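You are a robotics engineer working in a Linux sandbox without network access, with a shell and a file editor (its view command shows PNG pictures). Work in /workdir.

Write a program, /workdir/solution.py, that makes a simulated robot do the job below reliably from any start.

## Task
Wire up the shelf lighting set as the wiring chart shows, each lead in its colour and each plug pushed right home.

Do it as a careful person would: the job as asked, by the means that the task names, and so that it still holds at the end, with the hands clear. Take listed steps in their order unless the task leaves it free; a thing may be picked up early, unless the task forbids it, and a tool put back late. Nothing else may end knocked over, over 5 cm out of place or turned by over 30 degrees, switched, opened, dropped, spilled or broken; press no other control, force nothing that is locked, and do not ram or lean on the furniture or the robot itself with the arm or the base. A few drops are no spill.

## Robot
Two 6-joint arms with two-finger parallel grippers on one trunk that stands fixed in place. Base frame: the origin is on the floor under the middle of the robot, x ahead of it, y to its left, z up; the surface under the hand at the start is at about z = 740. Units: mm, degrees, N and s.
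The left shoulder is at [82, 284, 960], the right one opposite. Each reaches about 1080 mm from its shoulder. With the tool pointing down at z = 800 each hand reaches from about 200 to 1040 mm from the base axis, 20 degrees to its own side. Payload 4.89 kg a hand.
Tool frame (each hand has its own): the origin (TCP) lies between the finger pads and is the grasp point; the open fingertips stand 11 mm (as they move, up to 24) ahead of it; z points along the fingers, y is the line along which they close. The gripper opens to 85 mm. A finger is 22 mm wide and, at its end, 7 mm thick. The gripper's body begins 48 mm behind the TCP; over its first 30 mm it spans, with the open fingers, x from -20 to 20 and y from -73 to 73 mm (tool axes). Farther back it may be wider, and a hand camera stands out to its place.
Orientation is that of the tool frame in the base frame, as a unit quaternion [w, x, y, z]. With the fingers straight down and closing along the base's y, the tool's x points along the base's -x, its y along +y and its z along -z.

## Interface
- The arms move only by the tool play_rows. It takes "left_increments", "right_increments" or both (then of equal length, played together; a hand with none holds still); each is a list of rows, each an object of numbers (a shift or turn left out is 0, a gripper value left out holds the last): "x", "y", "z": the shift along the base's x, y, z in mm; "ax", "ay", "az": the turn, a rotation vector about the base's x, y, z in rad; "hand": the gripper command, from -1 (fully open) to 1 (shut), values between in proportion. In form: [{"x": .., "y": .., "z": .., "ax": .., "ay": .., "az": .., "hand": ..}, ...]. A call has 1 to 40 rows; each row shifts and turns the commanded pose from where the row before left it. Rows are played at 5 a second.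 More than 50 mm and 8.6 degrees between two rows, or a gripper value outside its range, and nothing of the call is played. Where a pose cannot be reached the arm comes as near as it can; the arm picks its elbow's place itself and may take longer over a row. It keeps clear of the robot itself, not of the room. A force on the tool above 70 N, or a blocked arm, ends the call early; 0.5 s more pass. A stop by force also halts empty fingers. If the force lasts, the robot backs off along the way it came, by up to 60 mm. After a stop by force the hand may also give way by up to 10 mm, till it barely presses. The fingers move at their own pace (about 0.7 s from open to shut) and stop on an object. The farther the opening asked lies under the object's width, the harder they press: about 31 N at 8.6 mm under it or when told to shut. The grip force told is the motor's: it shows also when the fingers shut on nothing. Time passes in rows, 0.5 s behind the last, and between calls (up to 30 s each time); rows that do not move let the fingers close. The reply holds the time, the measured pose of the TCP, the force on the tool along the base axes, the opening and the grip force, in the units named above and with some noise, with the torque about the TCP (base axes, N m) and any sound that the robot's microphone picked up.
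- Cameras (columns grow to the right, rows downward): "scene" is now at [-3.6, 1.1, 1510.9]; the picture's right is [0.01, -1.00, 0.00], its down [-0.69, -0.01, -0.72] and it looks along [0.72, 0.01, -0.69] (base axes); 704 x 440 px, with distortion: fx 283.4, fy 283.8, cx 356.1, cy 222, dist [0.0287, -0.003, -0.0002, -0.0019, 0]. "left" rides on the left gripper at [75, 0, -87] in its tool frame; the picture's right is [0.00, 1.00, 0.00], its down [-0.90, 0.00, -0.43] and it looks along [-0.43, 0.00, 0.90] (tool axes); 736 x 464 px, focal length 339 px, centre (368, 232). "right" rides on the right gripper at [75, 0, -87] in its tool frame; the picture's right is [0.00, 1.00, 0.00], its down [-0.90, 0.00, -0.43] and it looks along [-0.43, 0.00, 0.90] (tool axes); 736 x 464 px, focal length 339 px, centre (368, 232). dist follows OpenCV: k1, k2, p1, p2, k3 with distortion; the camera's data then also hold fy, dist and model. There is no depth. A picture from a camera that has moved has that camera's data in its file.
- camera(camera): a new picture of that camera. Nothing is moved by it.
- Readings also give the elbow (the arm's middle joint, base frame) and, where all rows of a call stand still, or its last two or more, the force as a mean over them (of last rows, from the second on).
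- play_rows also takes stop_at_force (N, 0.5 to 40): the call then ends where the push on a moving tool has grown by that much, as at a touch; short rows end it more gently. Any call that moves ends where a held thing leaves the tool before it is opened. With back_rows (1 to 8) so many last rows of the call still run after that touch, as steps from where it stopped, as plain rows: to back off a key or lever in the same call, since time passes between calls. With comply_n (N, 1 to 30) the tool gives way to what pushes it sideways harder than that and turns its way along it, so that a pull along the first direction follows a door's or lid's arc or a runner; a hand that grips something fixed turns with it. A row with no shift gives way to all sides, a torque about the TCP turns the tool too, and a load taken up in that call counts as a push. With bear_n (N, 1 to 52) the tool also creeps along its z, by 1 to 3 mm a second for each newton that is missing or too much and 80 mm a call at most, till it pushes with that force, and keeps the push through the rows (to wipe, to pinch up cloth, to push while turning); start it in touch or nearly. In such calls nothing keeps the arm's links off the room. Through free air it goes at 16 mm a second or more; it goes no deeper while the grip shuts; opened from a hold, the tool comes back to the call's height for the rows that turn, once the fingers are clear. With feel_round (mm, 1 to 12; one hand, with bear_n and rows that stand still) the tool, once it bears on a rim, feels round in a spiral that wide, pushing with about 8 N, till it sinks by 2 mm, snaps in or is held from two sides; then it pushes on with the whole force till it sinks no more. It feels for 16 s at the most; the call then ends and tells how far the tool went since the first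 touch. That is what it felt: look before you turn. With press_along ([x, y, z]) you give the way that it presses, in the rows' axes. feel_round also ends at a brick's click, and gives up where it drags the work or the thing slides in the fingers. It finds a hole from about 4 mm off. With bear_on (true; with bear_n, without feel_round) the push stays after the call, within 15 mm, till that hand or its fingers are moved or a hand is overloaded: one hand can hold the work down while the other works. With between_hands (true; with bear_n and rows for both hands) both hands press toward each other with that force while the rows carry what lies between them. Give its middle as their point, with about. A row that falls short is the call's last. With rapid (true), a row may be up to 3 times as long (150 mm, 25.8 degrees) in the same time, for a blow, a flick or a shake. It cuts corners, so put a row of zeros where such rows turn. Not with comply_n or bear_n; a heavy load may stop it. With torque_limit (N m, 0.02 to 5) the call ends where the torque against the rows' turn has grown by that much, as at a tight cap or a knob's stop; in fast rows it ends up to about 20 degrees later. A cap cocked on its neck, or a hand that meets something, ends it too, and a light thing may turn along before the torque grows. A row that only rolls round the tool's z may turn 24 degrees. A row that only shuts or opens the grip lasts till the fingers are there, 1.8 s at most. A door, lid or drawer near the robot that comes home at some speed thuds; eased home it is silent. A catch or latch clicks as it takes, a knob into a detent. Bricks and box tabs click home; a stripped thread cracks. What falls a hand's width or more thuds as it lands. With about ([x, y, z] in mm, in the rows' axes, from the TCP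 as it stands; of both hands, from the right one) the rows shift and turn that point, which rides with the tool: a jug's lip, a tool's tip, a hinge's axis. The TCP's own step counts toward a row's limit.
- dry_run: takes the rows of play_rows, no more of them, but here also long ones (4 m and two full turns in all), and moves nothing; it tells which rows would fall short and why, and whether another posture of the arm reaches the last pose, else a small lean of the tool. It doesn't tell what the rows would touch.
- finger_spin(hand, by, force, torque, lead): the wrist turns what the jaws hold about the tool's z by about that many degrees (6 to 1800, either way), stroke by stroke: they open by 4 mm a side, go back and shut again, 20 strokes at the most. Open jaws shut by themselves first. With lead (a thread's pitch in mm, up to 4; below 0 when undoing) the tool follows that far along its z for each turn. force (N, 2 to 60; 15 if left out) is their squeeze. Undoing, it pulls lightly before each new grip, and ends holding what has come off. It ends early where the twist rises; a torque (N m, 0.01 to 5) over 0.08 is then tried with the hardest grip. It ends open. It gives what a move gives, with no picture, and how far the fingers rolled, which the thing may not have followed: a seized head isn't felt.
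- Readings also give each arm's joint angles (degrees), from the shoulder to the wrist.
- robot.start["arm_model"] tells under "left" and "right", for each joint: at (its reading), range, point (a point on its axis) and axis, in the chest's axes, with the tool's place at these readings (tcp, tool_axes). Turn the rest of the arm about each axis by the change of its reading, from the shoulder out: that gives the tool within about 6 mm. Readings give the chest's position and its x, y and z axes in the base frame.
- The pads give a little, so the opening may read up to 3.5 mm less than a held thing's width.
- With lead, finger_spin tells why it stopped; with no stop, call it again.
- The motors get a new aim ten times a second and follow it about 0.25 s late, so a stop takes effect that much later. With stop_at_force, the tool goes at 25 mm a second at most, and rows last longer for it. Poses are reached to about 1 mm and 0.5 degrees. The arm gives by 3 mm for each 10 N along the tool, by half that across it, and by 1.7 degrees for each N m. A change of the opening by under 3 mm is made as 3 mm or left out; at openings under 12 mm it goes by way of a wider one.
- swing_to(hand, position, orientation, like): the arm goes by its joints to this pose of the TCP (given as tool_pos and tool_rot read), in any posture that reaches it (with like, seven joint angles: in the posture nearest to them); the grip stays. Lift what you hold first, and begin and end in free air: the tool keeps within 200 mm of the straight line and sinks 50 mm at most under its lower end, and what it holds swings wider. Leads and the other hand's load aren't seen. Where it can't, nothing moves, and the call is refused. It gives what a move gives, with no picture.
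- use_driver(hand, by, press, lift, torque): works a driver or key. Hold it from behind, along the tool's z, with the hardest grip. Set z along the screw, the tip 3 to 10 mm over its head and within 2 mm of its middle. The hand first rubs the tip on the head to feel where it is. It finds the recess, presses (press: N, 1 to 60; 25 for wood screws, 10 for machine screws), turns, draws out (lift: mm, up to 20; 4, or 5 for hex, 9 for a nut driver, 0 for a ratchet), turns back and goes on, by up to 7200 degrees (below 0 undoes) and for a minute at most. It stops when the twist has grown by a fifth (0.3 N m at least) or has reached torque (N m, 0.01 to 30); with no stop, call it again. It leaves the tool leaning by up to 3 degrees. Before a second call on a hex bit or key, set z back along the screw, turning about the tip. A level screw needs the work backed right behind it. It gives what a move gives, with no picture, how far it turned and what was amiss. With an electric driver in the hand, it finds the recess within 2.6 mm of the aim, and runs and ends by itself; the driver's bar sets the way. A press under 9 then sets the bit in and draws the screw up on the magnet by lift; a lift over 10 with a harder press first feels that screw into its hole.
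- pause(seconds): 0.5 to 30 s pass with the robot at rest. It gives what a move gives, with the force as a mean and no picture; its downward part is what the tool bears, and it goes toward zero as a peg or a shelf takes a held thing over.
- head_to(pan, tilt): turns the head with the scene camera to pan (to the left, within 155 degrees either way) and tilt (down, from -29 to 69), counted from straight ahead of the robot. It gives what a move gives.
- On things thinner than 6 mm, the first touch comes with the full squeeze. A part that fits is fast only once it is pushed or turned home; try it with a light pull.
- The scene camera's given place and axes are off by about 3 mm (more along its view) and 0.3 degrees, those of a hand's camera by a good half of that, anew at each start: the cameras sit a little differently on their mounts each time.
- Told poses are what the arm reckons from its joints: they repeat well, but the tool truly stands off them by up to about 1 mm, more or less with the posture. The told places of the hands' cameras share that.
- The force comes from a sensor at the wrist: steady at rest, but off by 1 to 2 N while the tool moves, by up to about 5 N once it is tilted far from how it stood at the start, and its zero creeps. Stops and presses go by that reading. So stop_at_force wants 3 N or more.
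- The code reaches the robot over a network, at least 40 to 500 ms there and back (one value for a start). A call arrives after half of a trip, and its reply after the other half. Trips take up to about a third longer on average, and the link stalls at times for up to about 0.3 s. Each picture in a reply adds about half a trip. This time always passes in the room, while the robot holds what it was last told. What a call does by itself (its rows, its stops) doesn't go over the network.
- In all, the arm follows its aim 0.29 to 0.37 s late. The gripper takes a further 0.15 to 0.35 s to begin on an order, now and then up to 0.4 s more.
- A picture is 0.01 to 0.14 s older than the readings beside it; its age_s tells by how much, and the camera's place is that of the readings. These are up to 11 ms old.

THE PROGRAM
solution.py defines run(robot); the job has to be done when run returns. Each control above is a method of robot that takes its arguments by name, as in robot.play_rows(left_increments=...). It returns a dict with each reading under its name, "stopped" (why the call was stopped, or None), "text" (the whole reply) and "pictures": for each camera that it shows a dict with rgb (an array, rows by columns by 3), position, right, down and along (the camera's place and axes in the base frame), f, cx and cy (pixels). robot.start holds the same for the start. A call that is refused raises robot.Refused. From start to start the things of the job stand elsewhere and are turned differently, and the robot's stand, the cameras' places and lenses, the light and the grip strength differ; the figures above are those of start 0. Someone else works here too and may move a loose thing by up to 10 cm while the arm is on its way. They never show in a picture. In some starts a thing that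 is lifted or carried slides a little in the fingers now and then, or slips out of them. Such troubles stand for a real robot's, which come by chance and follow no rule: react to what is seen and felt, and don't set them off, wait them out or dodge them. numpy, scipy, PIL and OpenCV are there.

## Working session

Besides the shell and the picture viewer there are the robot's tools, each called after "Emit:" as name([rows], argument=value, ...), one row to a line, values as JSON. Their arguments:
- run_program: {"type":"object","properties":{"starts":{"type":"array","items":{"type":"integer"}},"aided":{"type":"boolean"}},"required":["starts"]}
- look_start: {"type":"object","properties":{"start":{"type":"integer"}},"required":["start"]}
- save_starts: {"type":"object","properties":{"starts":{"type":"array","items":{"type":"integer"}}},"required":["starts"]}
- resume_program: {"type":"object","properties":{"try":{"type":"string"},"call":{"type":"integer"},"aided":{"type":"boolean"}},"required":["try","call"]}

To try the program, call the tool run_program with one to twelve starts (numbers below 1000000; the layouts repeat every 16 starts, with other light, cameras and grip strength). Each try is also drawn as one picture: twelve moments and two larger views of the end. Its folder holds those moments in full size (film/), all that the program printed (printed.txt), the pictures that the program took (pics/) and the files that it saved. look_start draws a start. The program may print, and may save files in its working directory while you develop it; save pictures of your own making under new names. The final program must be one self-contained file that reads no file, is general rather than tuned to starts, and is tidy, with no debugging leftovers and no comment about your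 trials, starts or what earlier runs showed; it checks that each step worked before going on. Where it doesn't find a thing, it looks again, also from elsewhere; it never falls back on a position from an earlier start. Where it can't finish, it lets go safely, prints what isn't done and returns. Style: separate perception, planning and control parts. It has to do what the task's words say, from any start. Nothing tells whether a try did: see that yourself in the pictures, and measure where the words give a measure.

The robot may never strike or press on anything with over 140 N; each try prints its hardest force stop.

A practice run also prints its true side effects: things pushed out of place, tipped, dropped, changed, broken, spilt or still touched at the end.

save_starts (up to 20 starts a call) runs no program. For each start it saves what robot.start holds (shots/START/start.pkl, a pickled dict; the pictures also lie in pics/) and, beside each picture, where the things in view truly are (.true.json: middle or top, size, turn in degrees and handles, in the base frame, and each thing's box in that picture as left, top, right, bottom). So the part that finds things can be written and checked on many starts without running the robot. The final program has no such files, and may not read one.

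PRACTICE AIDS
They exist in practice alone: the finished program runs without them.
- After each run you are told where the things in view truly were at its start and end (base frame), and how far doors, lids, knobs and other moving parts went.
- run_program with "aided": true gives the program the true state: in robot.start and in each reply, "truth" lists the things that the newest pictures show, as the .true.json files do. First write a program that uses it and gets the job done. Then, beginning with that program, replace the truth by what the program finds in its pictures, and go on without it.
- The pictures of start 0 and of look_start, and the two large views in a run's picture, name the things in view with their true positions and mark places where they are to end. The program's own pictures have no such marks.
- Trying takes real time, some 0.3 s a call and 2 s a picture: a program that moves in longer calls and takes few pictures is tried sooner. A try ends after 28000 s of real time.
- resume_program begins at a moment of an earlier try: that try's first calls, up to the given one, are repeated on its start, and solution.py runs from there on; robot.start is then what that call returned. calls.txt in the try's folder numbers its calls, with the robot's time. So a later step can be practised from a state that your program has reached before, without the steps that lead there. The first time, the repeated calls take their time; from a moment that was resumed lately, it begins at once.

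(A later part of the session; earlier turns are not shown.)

```bash
cd /workdir; sed -n 1010,1480p solution.py
```

```text
class Lead:
    """A lead with its one or two found ends and the cord's way from each of them. sureness is by
    how much any other pairing of these ends fits worse."""
    colour: str
    ends: list
    paths: list
    sureness: float = 0.0

    @property
    def sure(self):
        return len(self.ends) == 2 and self.sureness > 15

    def path_from(self, end):
        return self.paths[self.ends.index(end)] if end in self.ends else self.paths[0][::-1]

    def both_ends(self):
        """Its two plugs; one that wasn't found is guessed from the path, with endless doubt."""
        if len(self.ends) == 2:
            return self.ends
        path = self.paths[0]
        heading = heading_of(path[-1] - path[-4])
        centre = np.r_[path[-1], BENCH_Z + BODY_WIDTH / 2] + (BODY_LENGTH / 2 + BOOT_LENGTH) * direction(heading)
        return self.ends + [Plug(self.colour, centre, heading, doubt=np.inf)]

    def note_move(self, end, moved):
        self.ends[self.ends.index(end)] = moved


UNTRACED_COST = 45.0            # a cord can't be followed through a tangle, so that says little
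OPEN_END_COST = 28.0
MOVED_FAR_COST = 36.0
LOST_LEAD_COST = 220.0


def stray_cost(plug):
    """The cost of leaving a plug out of all leads."""
    return np.inf if plug.socket is not None else max(0.0, 48 - 6 * plug.doubt)


def pair_ends(ends, free, costs, count):
    """The best ways to make up to count leads of the free ends, as (cost, pairs), the best first. costs
    has (i, j) for two ends and (i, i) for a lead whose other end wasn't found."""
    if not count or not free:
        return [(LOST_LEAD_COST * count + sum(stray_cost(ends[k]) for k in free), [])]
    first, rest = free[0], free[1:]
    ways = [(total + stray_cost(ends[first]), pairs) for total, pairs in pair_ends(ends, rest, costs, count)]
    for other in free:
        if (first, other) in costs:
            ways += [(total + costs[first, other], [(first, other)] + pairs)
                     for total, pairs in pair_ends(ends, [k for k in rest if k != other], costs, count - 1)]
    return sorted(ways, key=lambda way: way[0])[:60]


def within_one_lead(first, second):
    return np.linalg.norm(first.tail - second.tail) < CORD_LENGTH + 25


def displacement(old, new):
    return float(np.linalg.norm(new.centre - old.centre) + abs(wrap(new.heading - old.heading)) / 2)


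def known_pairs(ends, earlier):
    """{(i, j): sureness} of the earlier leads that were sure and whose ends still lie where they lay;
    and the other earlier leads."""
    def index_of(old):
        distances = [displacement(old, end) if end.socket is old.socket else np.inf for end in ends]
        return int(np.argmin(distances)) if min(distances, default=np.inf) < 22 else None

    known, others = {}, []
    for lead in earlier:
        pair = {index_of(end) for end in lead.ends}
        if lead.sure and len(pair - {None}) == 2 and not any(pair & set(other) for other in known):
            known[tuple(sorted(pair))] = lead.sureness
        else:
            others.append(lead)
    return known, others


def moving_cost(old, new):
    """How unlikely it is that one plug has got from the old place to the new."""
    if new.socket is not None:
        return MOVED_FAR_COST * (old.socket is not new.socket)
    return min(9 * math.log1p(displacement(old, new) / 10) + 15 * (old.socket is not None), MOVED_FAR_COST)


def memory_costs(ends, earlier):
    """How badly each two ends, as one lead, fit the leads as they last lay: plugs seldom move far, and
    the ends of a sure lead stay together. The diagonal is for leads with one end found."""
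    olds = [(end, lead) for lead in earlier for end in lead.ends]
    moving = np.full((len(olds) + 1, len(ends)), MOVED_FAR_COST)
    mixing = np.zeros((len(olds) + 1,) * 2)
    for a, (old, lead) in enumerate(olds):
        moving[a] = [moving_cost(old, end) for end in ends]
        if lead.sure:
            mixing[a, :-1] = [0 if other is lead else lead.sureness / 2 for _, other in olds]
        mixing[a, a] = np.inf
    mixing = np.maximum(mixing, mixing.T)
    costs = (moving[:, None, :, None] + moving[None, :, None, :] + mixing[:, :, None, None]).min((0, 1))
    np.fill_diagonal(costs, moving.min(0) + MOVED_FAR_COST)
    return costs


def right_way_round(bench_map, layer, plug, ends, earlier):
    """A plug whose pin touches a cord like its own may be seen back to front. Gives it as it lay
    before and as its cord leads to one of the other ends."""
    def cost(way):
        trace = Trace(bench_map, layer, way)
        return (min([UNTRACED_COST] + [trace.to(bench_map, end)[0] for end in ends if end is not plug])
                + min((moving_cost(old, way) for lead in earlier for old in lead.ends), default=0))

    turned = replace(plug, heading=wrap(plug.heading + 180))
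    return turned if 1 < plug.doubt < 9.5 and cost(turned) + 10 < cost(plug) else plug


def find_leads(bench_map, colour, count, started, seated, earlier):
    """The count unfinished leads of one colour, of which these started ends are seated. Leads that
    haven't moved keep their pairing; the rest is paired by the cords, by how the leads last lay and
    by what is left over."""
    loose = bench_map.plugs(colour, seated)
    wanted = 2 * count - len(started)
    ends = started + loose[:wanted] + [plug for plug in loose[wanted:wanted + 3] if plug.doubt < 14]
    layer, earlier = cord_costs(bench_map, colour), [lead for lead in earlier if lead.colour == colour]
    ends = [right_way_round(bench_map, layer, end, ends, earlier) for end in ends]
    chosen, moved = known_pairs(ends, earlier)
    free = [k for k in range(len(ends)) if not any(k in pair for pair in chosen)]
    traces = [Trace(bench_map, layer, end) for end in ends]
    open_ends = [trace.open_end() for trace in traces]
    costs = {(k, k): open_ends[k][0] + ends[k].doubt + OPEN_END_COST for k in free}
    paths = {(k, k): [open_ends[k][1]] for k in free}
    for i, j in list(chosen) + [(i, j) for i, j in itertools.combinations(free, 2) if ends[j].socket is None]:
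        (there, path), (back, back_path) = traces[i].to(bench_map, ends[j]), traces[j].to(bench_map, ends[i])
        path = path if there <= back else back_path[::-1]
        traced = min(there, back) < max(open_ends[i][0], open_ends[j][0]) + UNTRACED_COST
        paths[i, j] = [path, path[::-1]] if traced else [open_ends[i][1], open_ends[j][1]]
        if within_one_lead(ends[i], ends[j]):
            costs[i, j] = min(there, back, UNTRACED_COST) + ends[i].doubt + ends[j].doubt
    memory = memory_costs(ends, moved)
    costs = {pair: cost + memory[pair] for pair, cost in costs.items()}
    ways = pair_ends(ends, free, costs, max(count - len(chosen), 0))
    for pair in ways[0][1]:
        chosen[pair] = next((total for total, pairs in ways if pair not in pairs), ways[-1][0]) - ways[0][0]
    return [Lead(colour, [ends[k] for k in sorted(set(pair))], paths[pair], sureness)
            for pair, sureness in chosen.items()]


# ======================================================================================
# Planning: which sockets belong together, where to look from and how to grip
# ======================================================================================

def name_sockets(row):
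    """Names the row's sockets as the chart does, and tells whether they make up the whole set."""
    def sockets(colour, on_controller):
        return [s for s in row.sockets if s.colour == colour and s.on_controller == on_controller]

    letters = read_letters([light.glyph for light in sockets("white", False)]) or []
    groups = [(sockets("white", False), [f"LIGHT {letter}" for letter in letters]),
              (sockets("white", True), [f"channel {k + 1}" for k in range(len(LETTERS))])]
    for colour, (inner, outer) in COLOURED_WIRING.items():
        groups += [(sockets(colour, True), [inner]), (sockets(colour, False), [outer])]
    for group, names in groups:
        for socket, name in zip(group, names):
            socket.name = name
    return all(names and len(group) == len(names) for group, names in groups)


def wiring(row, chart):
    """The pairs of sockets to be joined, each with the controller's first."""
    named = {socket.name: socket for socket in row.sockets}
    names = [(f"channel {k + 1}", f"LIGHT {letter}") for k, letter in enumerate(chart)] + list(COLOURED_WIRING.values())
    return [(named[inner], named[outer]) for inner, outer in names]


def side_of(hand):
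    return 1 if hand == "left" else -1


def other_hand(hand):
    return HANDS[hand == "left"]


def hands_for(point):
    """Both hands, the nearer first."""
    return HANDS if point[1] > 0 else HANDS[::-1]


def parking(hand):
    return Pose(np.array([540.0, 580.0 * side_of(hand), BENCH_Z + 280]), 0.0, 0.0)


def socket_search_poses(shift):
    """Pairs of poses from which the hands' cameras look ahead along the bench, stretch by stretch."""
    return [{hand: Pose(np.array([840.0, first - 160 * k, BENCH_Z + 144]) + shift, 0, 45)
             for hand, first in zip(HANDS, (600, -40))} for k in range(4)]


def chart_poses(row):
    """Poses from which a hand's camera may see the chart behind the boxes, the likeliest first."""
    offsets = ((-135, -20, 211), (-135, -100, 200), (-165, 60, 230),
               (-135, -220, 211), (-135, 180, 211), (-230, -40, 250))
    return [Pose.for_camera(row.middle + offset, 0, 56.6) for offset in offsets]


def survey_poses(row, aside):
    """Pairs of poses from which the hands' cameras look down on the whole bench, strip by strip."""
    def pose(hand, strip):
        place = row.middle + [-115, aside + side_of(hand) * (70 + 145 * strip), 0]
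        return Pose.for_camera([*place[:2], BENCH_Z + 280], 90 * side_of(hand), -12)

    return [{"left": pose("left", 3 - k), "right": pose("right", k)} for k in range(4)]


def close_up_plan(arms, first_hand, plug, bench):
    """A hand and poses from which its camera sees a plug from both sides and from behind, or None."""
    def first_in_reach(hand, heading, choices):
        for offsets in choices:
            places = plug.centre + np.array(offsets) @ frame(heading).T[:2]
            poses = [Pose.for_camera([*place[:2], bench.z + 190], heading, 0) for place in places]
            if all(min(bench.row.gap(place), bench.row.gap(pose.point)) > -20 and arms[hand].reaches(pose)
                   for place, pose in zip(places, poses)):
                return poses
        return None

    pairs = [[(back, left), (back, right)]
             for back in (-15, -50) for left, right in ((80, -80), (20, -130), (130, -20))]
    for turn, hand in itertools.product((0, 30, -30, 60, -60, 90, -90), (first_hand, other_hand(first_hand))):
        heading = wrap(plug.heading + turn)
        sides = abs(heading) <= WIDEST_HEADING and first_in_reach(hand, heading, pairs)
        behind = sides and first_in_reach(hand, heading, [[(back, 0)] for back in (-140, -100, -75)])
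        if behind:
            return hand, sides + behind
    return None


def finger_thickness(height):
    """How far a finger and its links stand out from its pad's face, at a height over its tip."""
    return np.interp(height, (3, 8, 33, 44, 70), (7.5, 13.5, 17, 33, 45))


def clears_boxes(pose, opening, bench):
    """Whether the fingers, their links and the camera keep off the boxes."""
    corners = [(x * (PAD_HALF_WIDTH if height < 44 else 20), y * (opening / 2 + finger_thickness(height)),
                TIP_SHUT - height)
               for height in (0, 8, 20, 33, 44, 52, 60, 70) for x in (-1, 1) for y in (-1, 1)]
    corners += list(CAMERA_MOUNT + 20 * np.array(list(itertools.product((-1, 1), repeat=3))))
    points = pose.point + np.array(corners) @ pose.axes.T
    return bool(np.all((bench.row.gap(points) > 1.5) | (points[:, 2] > bench.z + BOX_HEIGHT)))


def clears_seated(pose, opening, seated):
    """Whether the fingers keep off the plugs that are already in."""
    distances, radii = np.array([(-21, 5.5), (-16, 5.5), (-7, 8.5), (0, 8.5), (7, 8.5)]).T
    for plug in seated:
        x, y, z = ((plug.along(distances[:, None]) - pose.point) @ pose.axes).T
        half_span = opening / 2 + finger_thickness(TIP_SHUT - z + radii)
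        if np.any((np.abs(x) < PAD_HALF_WIDTH + radii) & (np.abs(y) < half_span + radii)):
            return False
    return True


def in_the_way(pose, opening, points):
    """How many of these points the pads would pinch against the plug, and how much of them the
    fingertips would have to press down."""
    local = (points - pose.point) @ pose.axes
    height, aside = TIP_SHUT - local[:, 2], np.abs(local[:, 1])
    alongside = (np.abs(local[:, 0]) < PAD_HALF_WIDTH) & (aside > BODY_WIDTH / 2)
    pinched = alongside & (aside < opening / 2 + 0.7) & (height > -0.5)
    pressed = alongside & ~pinched & (aside < opening / 2 + finger_thickness(height) + 1)
    return int(pinched.sum()), float(np.clip(height[pressed] + 2.5, 0, 8).sum() / 8)


def tips_pose(place, heading, tilt, lowest):
    """The pose with the fingertips' front corners over a place and their lowest at a height."""
    sine, cosine = math.sin(math.radians(tilt)), math.cos(math.radians(tilt))
    point = place - (TIP_SHUT * sine + PAD_HALF_WIDTH * cosine) * direction(heading)
    return Pose(np.array([point[0], point[1], lowest + TIP_SHUT * cosine + PAD_HALF_WIDTH * abs(sine)]), heading, tilt)


@dataclass
class Hold:
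    """How a plug sits between the pads: its middle in the tool's axes, and by how much the tool
    leans forward when the plug is level."""
    colour: str
    centre: np.ndarray
    tilt: float

    @staticmethod
    def of(plug, pose):
        return Hold(plug.colour, (plug.centre - pose.point) @ pose.axes * [1, 0, 1], pose.tilt - plug.pitch)

    def plug_at(self, pose):
        return Plug(self.colour, pose.point + pose.axes @ self.centre, pose.heading, pose.tilt - self.tilt)

    def pose_for(self, centre, heading):
        return Pose(centre - tool_axes(heading, self.tilt) @ self.centre, heading, self.tilt)

    def at_socket(self, point, row, depth):
        """The pose with the pin's tip so deep in a socket; below 0 it is still outside."""
        return self.pose_for(point + (depth - BODY_LENGTH / 2 - PIN_LENGTH[self.colour]) * row.inward, row.heading)


@dataclass
class Grasp:
    """back_out is how far the plug must be drawn back from under a cord before it is lifted."""
    hand: str
    pose: Pose
    opening: float
    back_out: float
    cost: float


def plug_grasp(plug, hand, tilt, things, seated, bench, daring):
    """The best grip across a plug's body that takes nothing else along, or None. The more daring,
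    the more cord may lie in the fingers' way."""
    local = (things - plug.centre) @ frame(plug.heading)
    over_pin = (local[:, 0] > 4) & (local[:, 0] < BODY_LENGTH / 2 + PIN_LENGTH[plug.colour]) & (np.abs(local[:, 1]) < 5)
    back_out = 30.0 * (np.sum(over_pin & (local[:, 2] > np.where(local[:, 0] > 10, 2, 9))) > 3)
    grasps = []
    for setback, play, deep in itertools.product((5.5, 3.0, 9.0, 13.0), (9.0, 3.5), (True, False)):
        lowest = max(plug.centre[2] - BODY_WIDTH / 2, bench.z) + (2.0 if deep else 4.8)
        pose = tips_pose(plug.along(BODY_LENGTH / 2 - setback), plug.heading, tilt + plug.pitch, lowest)
        opening = plug.width + play
        pinched, pressed = in_the_way(pose, opening, things)
        if (pinched <= 25 * (1 + daring) and pressed <= 110 * (1 + daring) and clears_boxes(pose, opening, bench)
                and clears_seated(pose, opening, seated)):
            cost = (pinched + pressed * (1 if deep else 0.3) + 0.7 * abs(setback - 5.5) + 2 * (not deep)
                    + 1.5 * (play < 6) + 0.5 * (tilt - 13))
            grasps.append(Grasp(hand, pose, opening, back_out, cost))
    return min(grasps, key=lambda grasp: grasp.cost, default=None)


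def servings(arms, plug, socket, bench):
    """Yields each (hand, tilt) with which a plug can be picked up and, given a socket, pushed home."""
    if abs(plug.heading) > WIDEST_HEADING:
        return
    middle = plug.centre if socket is None else (plug.centre + socket.point) / 2
    for tilt, hand in itertools.product((13, 19, 25, 30), hands_for(middle)):
        pose = tips_pose(plug.along(8), plug.heading, tilt, bench.z + 3)
        poses = [pose, pose.shifted(60 * UP)]
        if socket is not None:
            poses.append(Hold.of(plug, pose).at_socket(socket.point, bench.row, PIN_LENGTH[plug.colour] + 6))
        if clears_boxes(pose, BODY_WIDTH + 4, bench) and all(map(arms[hand].reaches, poses)):
            yield hand, tilt


def rake_plan(arms, plug, seated, bench):
    """The hand and the pose whose fingertips touch the top of a plug that lies too near the boxes, or None."""
    for tilt, hand in itertools.product((-6, -3, 0, 3), hands_for(plug.centre)):
        lean = (BOX_HEIGHT - BODY_WIDTH) * math.tan(math.radians(max(-tilt, 0)))
        room = bench.row.gap(plug.centre) - 1.5 - lean
        pose = tips_pose(plug.centre + min(room, 17) * bench.row.inward, bench.row.heading, tilt, bench.z + BODY_WIDTH)
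        if room > (BODY_WIDTH / 2 if tilt < 0 else 0) and clears_seated(pose, 8, seated) and arms[hand].reaches(pose):
            return hand, pose
    return None


def pressing_plan(arms, plug):
    """The hand and the pose to grip a plug that stands in its socket, even if partly out; or None."""
    for tilt, hand in itertools.product((13, 22, 30), hands_for(plug.centre)):
        pose = tips_pose(plug.along(BODY_LENGTH / 2 - 11), plug.heading, tilt, plug.centre[2] - 4)
        if arms[hand].reaches(pose.shifted(15 * direction(plug.heading))):
            return hand, pose
    return None


def crowding(bench_map, others, centres, headings, length=24, width=14):
    """The share of the room round plugs lying so that other things take up."""
    pattern = grid(np.linspace(-length, length, 17), np.linspace(-width, width, 13)).reshape(-1, 2)
    turn = np.radians(np.asarray(headings, float))[..., None]
    offsets = np.stack([np.cos(turn) * pattern[:, 0] - np.sin(turn) * pattern[:, 1],
                        np.sin(turn) * pattern[:, 0] + np.cos(turn) * pattern[:, 1]], -1)
    return bench_map.at(others, np.asarray(centres)[..., None, :2] + offsets, 1).mean(-1)


def good_place(points, bench):
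    """Whether a plug may be left there: clear of the boxes, of what is plugged in and of the edges."""
    return (bench.row.gap(points) > 75) & (bench.margin(points) > 40)


def resting_place(arms, hand, bench_map, task, near):
    """Where a hand may lay a plug down, close to a point, so that it can go to its socket from there.
    A plug in doubt is rather laid far out, which straightens its cord and shows where that leads."""
    bench = bench_map.bench
    heading, anchors, slack, room = float(np.clip(task.plug.heading, -80, 80)), [task.far_end], 110, (30, 22)
    if task.suspects:
        side = 1 if task.plug.centre[1] > task.far_end.centre[1] else -1
        near = np.array([bench.row.middle[0] - 150, task.plug.centre[1] + 250 * side, bench.z])
        anchors = [end for end in task.suspects if within_one_lead(end, task.plug)]
        heading, slack, room = 80.0 * side, 35, (48, 36)
    cells = grid(np.arange(-120, 121, 12.0), np.arange(-300, 301, 12.0)).reshape(-1, 2) + near[:2]
    cells = np.c_[cells, np.full(len(cells), bench.z + BODY_WIDTH / 2)]
    cells = cells[good_place(cells, bench) & (np.abs(cells[:, 1] - bench.row.middle[1]) < 530)]
    for anchor in anchors:
        if anchor.socket is not None:
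            cells = cells[np.linalg.norm(cells - anchor.tail, axis=1) < CORD_LENGTH - slack]
    costs = (600 * crowding(bench_map, bench_map.others(task.lead), cells, heading, *room)
             + 0.15 * np.linalg.norm(cells - near, axis=1))
    for cell in cells[np.argsort(costs)[:150]]:
        plug = Plug(task.plug.colour, cell, heading)
        if (all(arms[hand].reaches(tips_pose(cell, heading, tilt, bench.z)) for tilt in (13, 30))
                and any(servings(arms, plug, task.socket, bench))):
            return plug
    return None


def drawings_out(bench_map, task, seated):
    """Places to take a lead's first plug to before it goes in, so that the trailing one comes out from
    under the other leads and won't have to be led back round their cords. Each is given as (cost,
    plug there), the best first; the plug is None for going straight to the socket."""
    bench, trailing = bench_map.bench, task.far_end
    if trailing.socket is not None:
        return [(0.0, None)]
    side = 1 if task.plug.centre[1] > trailing.centre[1] else -1
    start, goal = side * trailing.centre[1], side * task.far_socket.point[1]
    cords = [side * plug.centre[1] for plug in seated if side * plug.centre[1] > start - 20]
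    path, others = task.lead.path_from(trailing), bench_map.others(task.lead)
    x = float(np.clip(trailing.centre[0], bench.row.middle[0] - 200, bench.row.middle[0] - 130))
    options = []
    for k, y in enumerate(max(start, side * task.socket.point[1] - CORD_LENGTH + 5) + np.arange(0, 500, 10.0)):
        pulled = y - start
        along = path[np.abs(path[:, 1] - side * y).argmin(), 0] if pulled > 20 else trailing.centre[0]
        landing = np.array([x + (along - x) * math.exp(-pulled / CORD_LENGTH), side * y, bench.z])
        place = np.array([x, side * (y + CORD_LENGTH + 35), bench.z])
        crowd = crowding(bench_map, others, landing, 90 if pulled else trailing.heading, 22, 11 + pulled / 25)
        led_back = any(y - 35 < cord < goal for cord in cords)
        cost = 900 * crowd + 0.6 * max(55 - bench.row.gap(landing), 0) + 120 * led_back
        cost += 20 + 0.08 * pulled + 40 * any(y - 35 < cord for cord in cords) if pulled else 100 * (crowd > 0.035)
        if not k or bench.margin(place) > 0:
            options.append((float(cost), Plug(task.plug.colour, place, 90.0 * side) if k else None))
    return sorted(options, key=lambda option: option[0])


@dataclass
class Pick:
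    """A grasp; whether its hand takes the plug to its socket, and where it first draws the lead out to."""
    grasp: Grasp
    direct: bool
    via: Plug = None


def pick_plan(arms, bench_map, task, plug, things, seated, daring):
    """The best way to pick up a task's plug, now that it has been seen from close by; or None."""
    bench = bench_map.bench
    direct = [] if task.suspects else list(servings(arms, plug, task.socket, bench))
    drawings = drawings_out(bench_map, task, seated) if direct else [(0.0, None)]
    plans = []
    for hand, tilt in direct or servings(arms, plug, None, bench):
        grasp = plug_grasp(plug, hand, tilt, things, seated, bench, daring)
        if grasp is not None:
            hold = Hold.of(plug, grasp.pose)
            cost, via = next((cost, via) for cost, via in drawings
                             if via is None or arms[hand].reaches(hold.pose_for(via.centre + 60 * UP, via.heading)))
            plans.append((grasp.cost + 0.4 * cost, Pick(grasp, bool(direct), via)))
    return min(plans, key=lambda plan: plan[0], default=(0, None))[1]


@dataclass
class Tow:
    """Pulling a plug to a free place by its cord: the cord's point, the grip there and the last pose."""
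    hand: str
    place: np.ndarray
    pose: Pose
    last: Pose


TOW_OPENING = 15.0


def tow_plan(arms, bench_map, task, seated, shunned, daring):
    """The best way to pull a plug into the open, gripping the cord away from shunned places; or None.
    The more daring, the more crowded the cord may lie and the more cords like it it may have met."""
    bench, others, own = bench_map.bench, bench_map.others(task.lead), bench_map.cover[task.lead.colour]
```

```bash
cd /workdir; sed -n 1480,1900p solution.py
```

```text
    bench, others, own = bench_map.bench, bench_map.others(task.lead), bench_map.cover[task.lead.colour]
    path = task.lead.path_from(task.plug)
    path = np.c_[ndimage.uniform_filter1d(path, 3, axis=0, mode="nearest"), np.full(len(path), bench.z + CORD_RADIUS)]
    found = np.isfinite(task.plug.doubt)
    alike = crowding(bench_map, others * own * (task.lead.colour == "white"), path, 0, 9, 9)
    mix_ups = np.cumsum(alike) if found else np.cumsum(alike[::-1])[::-1]
    options = []
    for k in range(3 if found else 12, len(path) - 14):
        place, away = path[k], heading_of(path[k + 2] - path[k - 2])
        length = k * Trace.STEP + BODY_LENGTH / 2 + BOOT_LENGTH
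        bend = abs(wrap(heading_of(path[k + 2] - path[k]) - heading_of(path[k] - path[k - 2])))
        beside = crowding(bench_map, others, place, away, 14, 15)
        if (beside > 0.06 * (1 + daring) or mix_ups[k] > 1.5 * (1 + daring) or bend > 25 or bench.margin(place) < 8
                or any(np.linalg.norm(place - other) < 25 for other in shunned)
                or bench_map.at(own, path[k - 2:k + 3]).mean() < 0.4):
            continue
        turns, further = np.moveaxis(grid(np.arange(-90, 91, 15.0), np.arange(0, 161, 20.0)).reshape(-1, 2), -1, 0)
        ways = np.array([direction(away + turn) for turn in turns])
        landings, ends = place + further[:, None] * ways, place + (further + length)[:, None] * ways
        fine = good_place(landings, bench) & (bench.row.gap(ends) > 75) & (bench.margin(ends) > 5)
        if task.far_end.socket is not None:
            fine &= np.linalg.norm(ends - task.far_end.tail, axis=1) < CORD_LENGTH - k * Trace.STEP - 30
        costs = (500 * beside + 40 * mix_ups[k] + 0.15 * length + 0.1 * further + 0.1 * np.abs(turns)
                 + 300 * crowding(bench_map, others, landings, away + turns)
                 + np.maximum(np.abs(wrap(away + turns + 180)) - 115, 0))
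        options += [(costs[j], place, away, turns[j], landings[j], ends[j]) for j in np.flatnonzero(fine)]
    for _, place, away, turn, landing, end in sorted(options, key=lambda option: option[0])[:150]:
        heading = min((wrap(away), wrap(away + 180)), key=abs)
        if not any(servings(arms, Plug(task.plug.colour, landing + 4.5 * UP, wrap(away + turn + 180)), None, bench)):
            continue
        for tilt, hand in itertools.product((0, 10), hands_for(place)):
            pose = tips_pose(place + PAD_HALF_WIDTH * direction(heading), heading, tilt, bench.z + 0.5)
            last = Pose(pose.point + end - place, float(np.clip(heading + turn, -150, 150)), tilt)
            if (clears_boxes(pose, TOW_OPENING, bench) and clears_seated(pose, TOW_OPENING, seated)
                    and arms[hand].reaches(pose) and arms[hand].reaches(last)):
                return Tow(hand, place, pose, last)
    return None


@dataclass
class Task:
    """A loose plug and its socket, with the lead's other end and that one's socket. While the plug
    may be mixed up with another lead's, suspects are the seated plugs that it may belong to."""
    lead: Lead
    plug: Plug
    socket: Socket
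    far_end: Plug
    far_socket: Socket
    suspects: list
    rank: float


def suspects_for(lead, leads):
    """The seated ends of all leads that may be mixed up with this one."""
    alike = [other for other in leads if other.colour == lead.colour and not other.sure]
    if lead.sure or len(alike) < 2:
        return []
    return [end for other in alike for end in other.ends if end.socket is not None]


def open_tasks(bench_map, leads, pairs, seated, guessing):
    """What may be done next, ranked: a begun lead is finished first; the rest go from right to left
    along the controller, so that no lead has to be led back round a finished one. While a begun
    lead's other end is in doubt, others of its colour wait; unless guessing, that is cleared up first."""
    taken, row, tasks = [plug.socket for plug in seated], bench_map.bench.row, []
    in_doubt = {lead.colour for lead in leads if lead.ends[0].socket is not None and not lead.sure}
    for lead in leads:
        ends, suspects = lead.both_ends(), [] if guessing else suspects_for(lead, leads)
        fixed = next((end for end in ends if end.socket is not None), None)
        if fixed is None:
            ends = sorted(ends, key=lambda end: end.centre[1])
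            free = [pair for pair in pairs if pair[0].colour == lead.colour and not set(pair) & set(taken)]
            pair = min(free, key=lambda pair: pair[0].point[1])
            sockets = sorted(pair, key=lambda socket: socket.point[1])
            rank = pair[0].point[1] - row.middle[1] + 100 * (lead.colour != "white") + 1500 * (lead.colour in in_doubt)
            rank = -700.0 if suspects else rank
        else:
            pair = next(pair for pair in pairs if fixed.socket in pair)
            sockets = [fixed.socket if end is fixed else pair[pair[0] is fixed.socket] for end in ends]
            rank = -800.0
        others = bench_map.others(lead)
        for own, far in ((0, 1), (1, 0)):
            plug = ends[own]
            if plug.socket is None:
                cost = (40 * sockets[own].on_controller + 0.1 * row.gap(plug.centre) + 3 * min(plug.doubt, 20)
                        + 250 * crowding(bench_map, others, plug.centre, plug.heading, 20, 11)
                        + 4 * max(12 - lead.sureness, 0))
                tasks.append(Task(lead, plug, sockets[own], ends[far], sockets[far], suspects, rank + float(cost)))
    return tasks


# ======================================================================================
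# Control: the arms
# ======================================================================================

class Mishap(Exception):
    """A step that didn't work."""


def grip_command(opening):
    return max(1 - 2 * opening / FULL_OPENING, -1.0)


class Rig:
    """The robot's controls together with its newest readings."""
    ROWS_A_CALL = 40
    TURN_A_ROW = 7.5
    SAFE_Z = BENCH_Z + 100

    def __init__(self, robot):
        self.robot = robot
        self.reading = dict(robot.start)
        self.arms = {hand: Kinematics(robot.start, hand) for hand in HANDS}
        self.mounts, self.mount_axes = {}, {}
        for hand in HANDS:
            camera, rotation = robot.start["pictures"][hand], self.rotation(hand)
            self.mounts[hand] = (np.array(camera["position"]) - self.point(hand)) @ rotation
            self.mount_axes[hand] = rotation.T @ np.array([camera["right"], camera["down"], camera["along"]], float).T

    def call(self, control, **arguments):
        try:
            reply = getattr(self.robot, control)(**arguments)
        except self.robot.Refused as refusal:
            raise Mishap(f"the robot refused a call ({refusal})") from refusal
        self.reading.update(reply)
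        return reply

    def point(self, hand):
        return np.array(self.reading[f"{hand}_tool_pos"], float)

    def rotation(self, hand):
        return Rotation.from_quat(np.roll(self.reading[f"{hand}_tool_rot"], -1)).as_matrix()

    def force(self, hand):
        return np.array(self.reading[f"{hand}_force"], float)

    def opening(self, hand):
        return float(self.reading[f"{hand}_grip_width"])

    def grip_force(self, hand):
        return float(self.reading[f"{hand}_gripper_force"])

    def pose(self, hand):
        rotation = self.rotation(hand)
        heading = wrap(heading_of(rotation[:, 1]) - 90)
        tilt = math.degrees(math.atan2(rotation[:, 2] @ direction(heading), -rotation[2, 2]))
        return Pose(self.point(hand), heading, tilt)

    def view(self, hand):
        picture = self.call("camera", camera=hand)["pictures"][hand]
        return View(picture, self.point(hand), self.rotation(hand), self.opening(hand),
                    self.mounts[hand], self.mount_axes[hand])

    def calibrate(self, hand, views):
        """Takes a camera's true place from pictures that show the open fingers, and corrects these."""
        self.mounts[hand] = true_mount(views)
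        for view in views:
            view.place = view.from_tool(self.mounts[hand])

    def rows(self, hand, poses, stride):
        """Increments that lead from the measured pose straight through these poses."""
        last, point, rotation, rows = self.pose(hand), self.point(hand), self.rotation(hand), []
        for pose in poses:
            turn = math.hypot(pose.heading - last.heading, pose.tilt - last.tilt)
            count = math.ceil(max(1, np.linalg.norm(pose.point - last.point) / stride, turn / self.TURN_A_ROW))
            for share in np.arange(1, count + 1) / count:
                step = last.towards(pose, share)
                spin = Rotation.from_matrix(step.axes @ rotation.T).as_rotvec()
                spin *= min(1.0, math.radians(8.5) / max(np.linalg.norm(spin), 1e-9))
                rows.append(dict(zip(("x", "y", "z", "ax", "ay", "az"), map(float, np.r_[step.point - point, spin]))))
                point, rotation = step.point, Rotation.from_rotvec(spin).as_matrix() @ rotation
            last = pose
        return rows

    def play(self, rows, **options):
        """Plays each hand's rows, together, till a call stops or falls short. Gives the last reply."""
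        count = max(map(len, rows.values()))
        rows = {hand: own + [{}] * (count - len(own)) for hand, own in rows.items()}
        for first in range(0, count, self.ROWS_A_CALL):
            batch = {hand: own[first:first + self.ROWS_A_CALL] for hand, own in rows.items()}
            goals = {hand: self.point(hand) + [sum(row.get(axis, 0) for row in own) for axis in "xyz"]
                     for hand, own in batch.items()}
            reply = self.call("play_rows", **options, **{f"{hand}_increments": own for hand, own in batch.items()})
            if reply["stopped"] or any(np.linalg.norm(self.point(hand) - goal) > 12 for hand, goal in goals.items()):
                break
        return reply

    def move(self, hand, *poses, stride=45.0, opening=None, **options):
        rows = self.rows(hand, poses, stride)
        if opening is not None:
            rows[0]["hand"] = grip_command(opening)
        return self.play({hand: rows}, **options)

    def settle(self, hand, pose, tolerance=0.5):
        """Takes out what a move has left over."""
        for _ in range(3):
            turn = Rotation.from_matrix(pose.axes @ self.rotation(hand).T).magnitude()
            if np.linalg.norm(pose.point - self.point(hand)) < tolerance and math.degrees(turn) < tolerance:
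                return
            self.play({hand: self.rows(hand, [pose], 20.0) + [{}]})

    def grip(self, hand, opening):
        self.play({hand: [{"hand": grip_command(opening)}, {}]})

    def shut_on(self, hand, width):
        """Grips a thing, lightly at first, so that a cord under the fingertips can slip away."""
        self.grip(hand, width + 0.5)
        self.grip(hand, 0)

    def route(self, hand, pose):
        """A way to a pose that clears the boxes and all that lies on the bench."""
        here = self.pose(hand)
        if min(here.point[2], pose.point[2]) >= self.SAFE_Z:
            return [pose]
        return ([here.at_height(self.SAFE_Z)] * int(here.point[2] < self.SAFE_Z)
                + [pose.at_height(self.SAFE_Z)] * int(pose.point[2] < self.SAFE_Z) + [pose])

    def arrived(self, hand, pose):
        here = self.pose(hand)
        return np.linalg.norm(here.point - pose.point) < 8 and abs(wrap(here.heading - pose.heading)) < 5

    def drawn_in(self, hand):
        """The hand's pose moved towards its shoulder: a way round poses that are out of reach."""
        here = self.pose(hand)
        return here.shifted(80 * direction(heading_of(self.arms[hand].points[0] - here.point)))

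    def travel(self, poses, opening=None):
        """Brings empty hands to their poses and tells whether they got there."""
        for attempt in range(4):
            if attempt:
                ways = {hand: self.drawn_in(hand) for hand in poses}
                self.play({hand: self.rows(hand, [way.at_height(max(way.point[2], self.SAFE_Z))], 30.0)
                           for hand, way in ways.items()})
            rows = {hand: self.rows(hand, self.route(hand, pose), 48.0) for hand, pose in poses.items()}
            if opening is not None:
                for hand, own in rows.items():
                    own[min(len(own) - 1, int(self.point(hand)[2] < self.SAFE_Z) * 2)]["hand"] = grip_command(opening)
            self.play(rows)
            poses = {hand: pose for hand, pose in poses.items() if not self.arrived(hand, pose)}
            if not poses:
                return True
        return False

    def reach(self, hand, pose, opening):
        """Brings one empty hand to a pose, the other keeping out of its way; tells whether it got there."""
        other = other_hand(hand)
        if not self.arrived(other, parking(other)):
            self.travel({other: parking(other)})
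        return self.travel({hand: pose}, opening)

    def bring(self, hand, pose, opening):
        if not self.reach(hand, pose, opening):
            raise Mishap("the arm doesn't get there")


# ======================================================================================
# Control: handling plugs and cords
# ======================================================================================

class CordCaught(Mishap):
    """A held plug can't be taken any farther."""


def shift_rows(shift, stride):
    """Rows that shift the commanded pose, whatever the tool meets."""
    count = max(1, math.ceil(np.linalg.norm(shift) / stride))
    return [dict(zip("xyz", map(float, shift / count))) for _ in range(count)]


class Skills:
    """Guarded motions that look at, pick up, carry and push home one plug."""
    CARRY_HEIGHT = 58.0
    CORD_PULL = 6.0
    STIFFNESS = 3.3                 # N for each mm that the commanded pose runs ahead of a blocked plug
    HOME_PUSH = 24.0
    HARDEST_PUSH = 34.0
    SEARCH = ((0, 0), (0, 2.3), (0, -2.3), (2.3, 0), (-2.3, 0), (0, 4.6), (0, -4.6), (2.3, 3), (-2.3, 3))

    def __init__(self, rig, bench):
        self.rig, self.bench, self.row = rig, bench, bench.row
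        self.cord_pull = self.CORD_PULL

    def dare(self, daring):
        """Sets how hard cords may be pulled before they count as caught."""
        self.cord_pull = self.CORD_PULL + 1.5 * daring

    def let_go(self, hand, opening=20.0):
        self.rig.grip(hand, max(opening, self.rig.opening(hand) + 5))
        pose = self.rig.pose(hand)
        back = pose.shifted(-25 * pose.axes[:, 2])
        self.rig.move(hand, back, back.shifted(30 * UP), stride=13)

    def let_go_among_cords(self, hand, opening):
        """Lets go and rises slowly, so that a cord that has looped round a finger slides off."""
        self.let_go(hand, opening)
        pose = self.rig.pose(hand)
        self.rig.move(hand, replace(pose, tilt=0.0).at_height(self.bench.z + 220), stride=10, opening=opening + 10)

    def inspect(self, hand, poses, guess):
        """Looks at a plug from close by. Gives it and the points that other things take up round it."""
        looks = []
        for pose in poses:
            self.rig.bring(hand, pose, FULL_OPENING)
            looks.append(Look(self.rig.view(hand), self.bench))
        plug, quality = locate_plug(looks, guess)
        if quality < 0.3:
            raise Mishap("the plug isn't where it was seen")
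        return plug, things_round(looks, plug, self.bench)

    def hover(self, hand, pose, opening):
        """Stops short of a grip and looks between the fingers."""
        above = pose.shifted(-32 * pose.axes[:, 2])
        self.rig.bring(hand, above, opening)
        self.rig.settle(hand, above)
        return Look(self.rig.view(hand), self.bench)

    def pick(self, plug, grasp):
        """Grips a plug where it lies and tells how it is held."""
        rig, hand = self.rig, grasp.hand
        look = self.hover(hand, grasp.pose, grasp.opening)
        seen, quality = fit_plug([look], plug, (1.5, 2, 0.3, 2, 0.5, 1))
        if quality < 0.25:
            raise Mishap("the plug has been moved")
        shift = (seen.centre - plug.centre) * [1, 1, 0]
        plug, pose = replace(plug, centre=plug.centre + shift), grasp.pose.shifted(shift)
        if rig.move(hand, pose.shifted(-18 * pose.axes[:, 2]), pose, stride=4, stop_at_force=5)["stopped"]:
            if rig.point(hand)[2] > pose.point[2] + 3.5:
                self.let_go(hand, grasp.opening)
                raise Mishap("the fingers met something beside the plug")
        rig.shut_on(hand, plug.width)
        by_edges = plug.width > 16 and abs(rig.opening(hand) - BODY_DIAGONAL) < 0.9
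        if abs(rig.opening(hand) - BODY_WIDTH) > 1.6 and not by_edges:
            self.let_go(hand, grasp.opening)
            raise Mishap("the fingers didn't shut on the plug alone")
        hold = Hold.of(plug, rig.pose(hand))
        if grasp.back_out:
            low = rig.pose(hand).shifted(3 * UP)
            self.carry(hand, low, low.shifted(-grasp.back_out * direction(plug.heading)))
        return hold

    def holds_plug(self, hand):
        return BODY_WIDTH - 2.5 < self.rig.opening(hand) < BODY_DIAGONAL + 1.2 and self.rig.grip_force(hand) > 8

    def move_held(self, hand, poses, stride, force):
        """Moves a held plug till the force stops it, and tells whether it did. A cord that slips off
        the pads stops the move too, which then goes on."""
        for _ in range(3):
            stopped = self.rig.move(hand, *poses, stride=stride, stop_at_force=force)["stopped"]
            if "left the tool" not in str(stopped) or not self.holds_plug(hand):
                break
        return bool(stopped)

    def carry(self, hand, *poses):
        """Moves a held plug and tells whether it got there; it stops where the cord is caught."""
        rig = self.rig
        for _ in range(3):
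            stopped = self.move_held(hand, poses, 20, self.cord_pull)
            if not self.holds_plug(hand):
                self.let_go_among_cords(hand, 20.0)
                raise Mishap("the plug slipped out of the fingers")
            if stopped or rig.arrived(hand, poses[-1]):
                return not stopped
            poses = (rig.drawn_in(hand), poses[-1])
        return False

    def carry_over(self, hand, hold, centre, heading):
        """Takes a held plug to above a place, turning it where there is room."""
        here = hold.plug_at(self.rig.pose(hand))
        lifted, goal = (np.array([*point[:2], self.bench.z + self.CARRY_HEIGHT]) for point in (here.centre, centre))
        clear = lifted + min(self.row.gap(lifted) - 85, 0) * self.row.inward
        return self.carry(hand, hold.pose_for(lifted, here.heading), hold.pose_for(clear, here.heading),
                          hold.pose_for(clear + 0.4 * (goal - clear), heading), hold.pose_for(goal, heading))

    def set_down(self, hand, pose):
        """Lowers a held plug towards a pose till it touches, and lets go."""
        self.move_held(hand, [pose], 5, 4)
        self.let_go_among_cords(hand, self.rig.opening(hand) + 12)

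    def put_down(self, hand, hold, place):
        """Lays a held plug on the bench at a place, or as near as its cord allows, and tells where."""
        self.carry_over(hand, hold, place.centre, place.heading)
        here = hold.plug_at(self.rig.pose(hand))
        laid = Plug(hold.colour, np.r_[here.centre[:2], self.bench.z + BODY_WIDTH / 2], here.heading)
        self.set_down(hand, hold.pose_for(laid.centre, laid.heading))
        return laid

    def check_hold(self, view, hand, hold):
        """The hold as a picture shows it, provided that the plug still sits well in the fingers."""
        pose = self.rig.pose(hand)
        expected = replace(hold.plug_at(pose), roll=45.0 * (view.opening > 16))
        plug, sharpness = held_plug(view, expected)
        slip = np.linalg.norm(plug.centre - expected.centre)
        if sharpness < 0.45 or slip > 4 or abs(plug.pitch - expected.pitch) > 7:
            raise Mishap("the plug has slid in the fingers")
        return Hold.of(plug, pose) if slip > 1.6 else hold

    def plug_in(self, hand, hold, socket):
        """Takes a held plug to its socket, pushes it home and lets go. After a mishap the hand may
        still hold it."""
        rig, row = self.rig, self.row
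        before = hold.at_socket(socket.point, row, -14)
        if not (self.carry_over(hand, hold, socket.point - 85 * row.inward, row.heading)
                and self.carry(hand, before.at_height(rig.point(hand)[2]), before)):
            raise CordCaught("the cord is caught")
        for aside, up in self.SEARCH:
            rig.settle(hand, before)
            view = rig.view(hand)
            true_hold = self.check_hold(view, hand, hold)
            seen = socket_in_view(view, socket.point, row)
            aside += 0 if seen is None else (seen - socket.point) @ row.leftward
            rig.settle(hand, true_hold.at_socket(socket.point + aside * row.leftward + up * UP, row, -4))
            if self.push_home(hand, true_hold):
                self.let_go(hand)
                return
            if not self.holds_plug(hand):
                break
        self.carry(hand, rig.pose(hand).shifted(-15 * row.inward))
        raise Mishap("the plug doesn't go into its socket")

    def push(self, hand, force):
        """Runs the commanded pose ahead by as much as adds this force to the push on a blocked plug.
```

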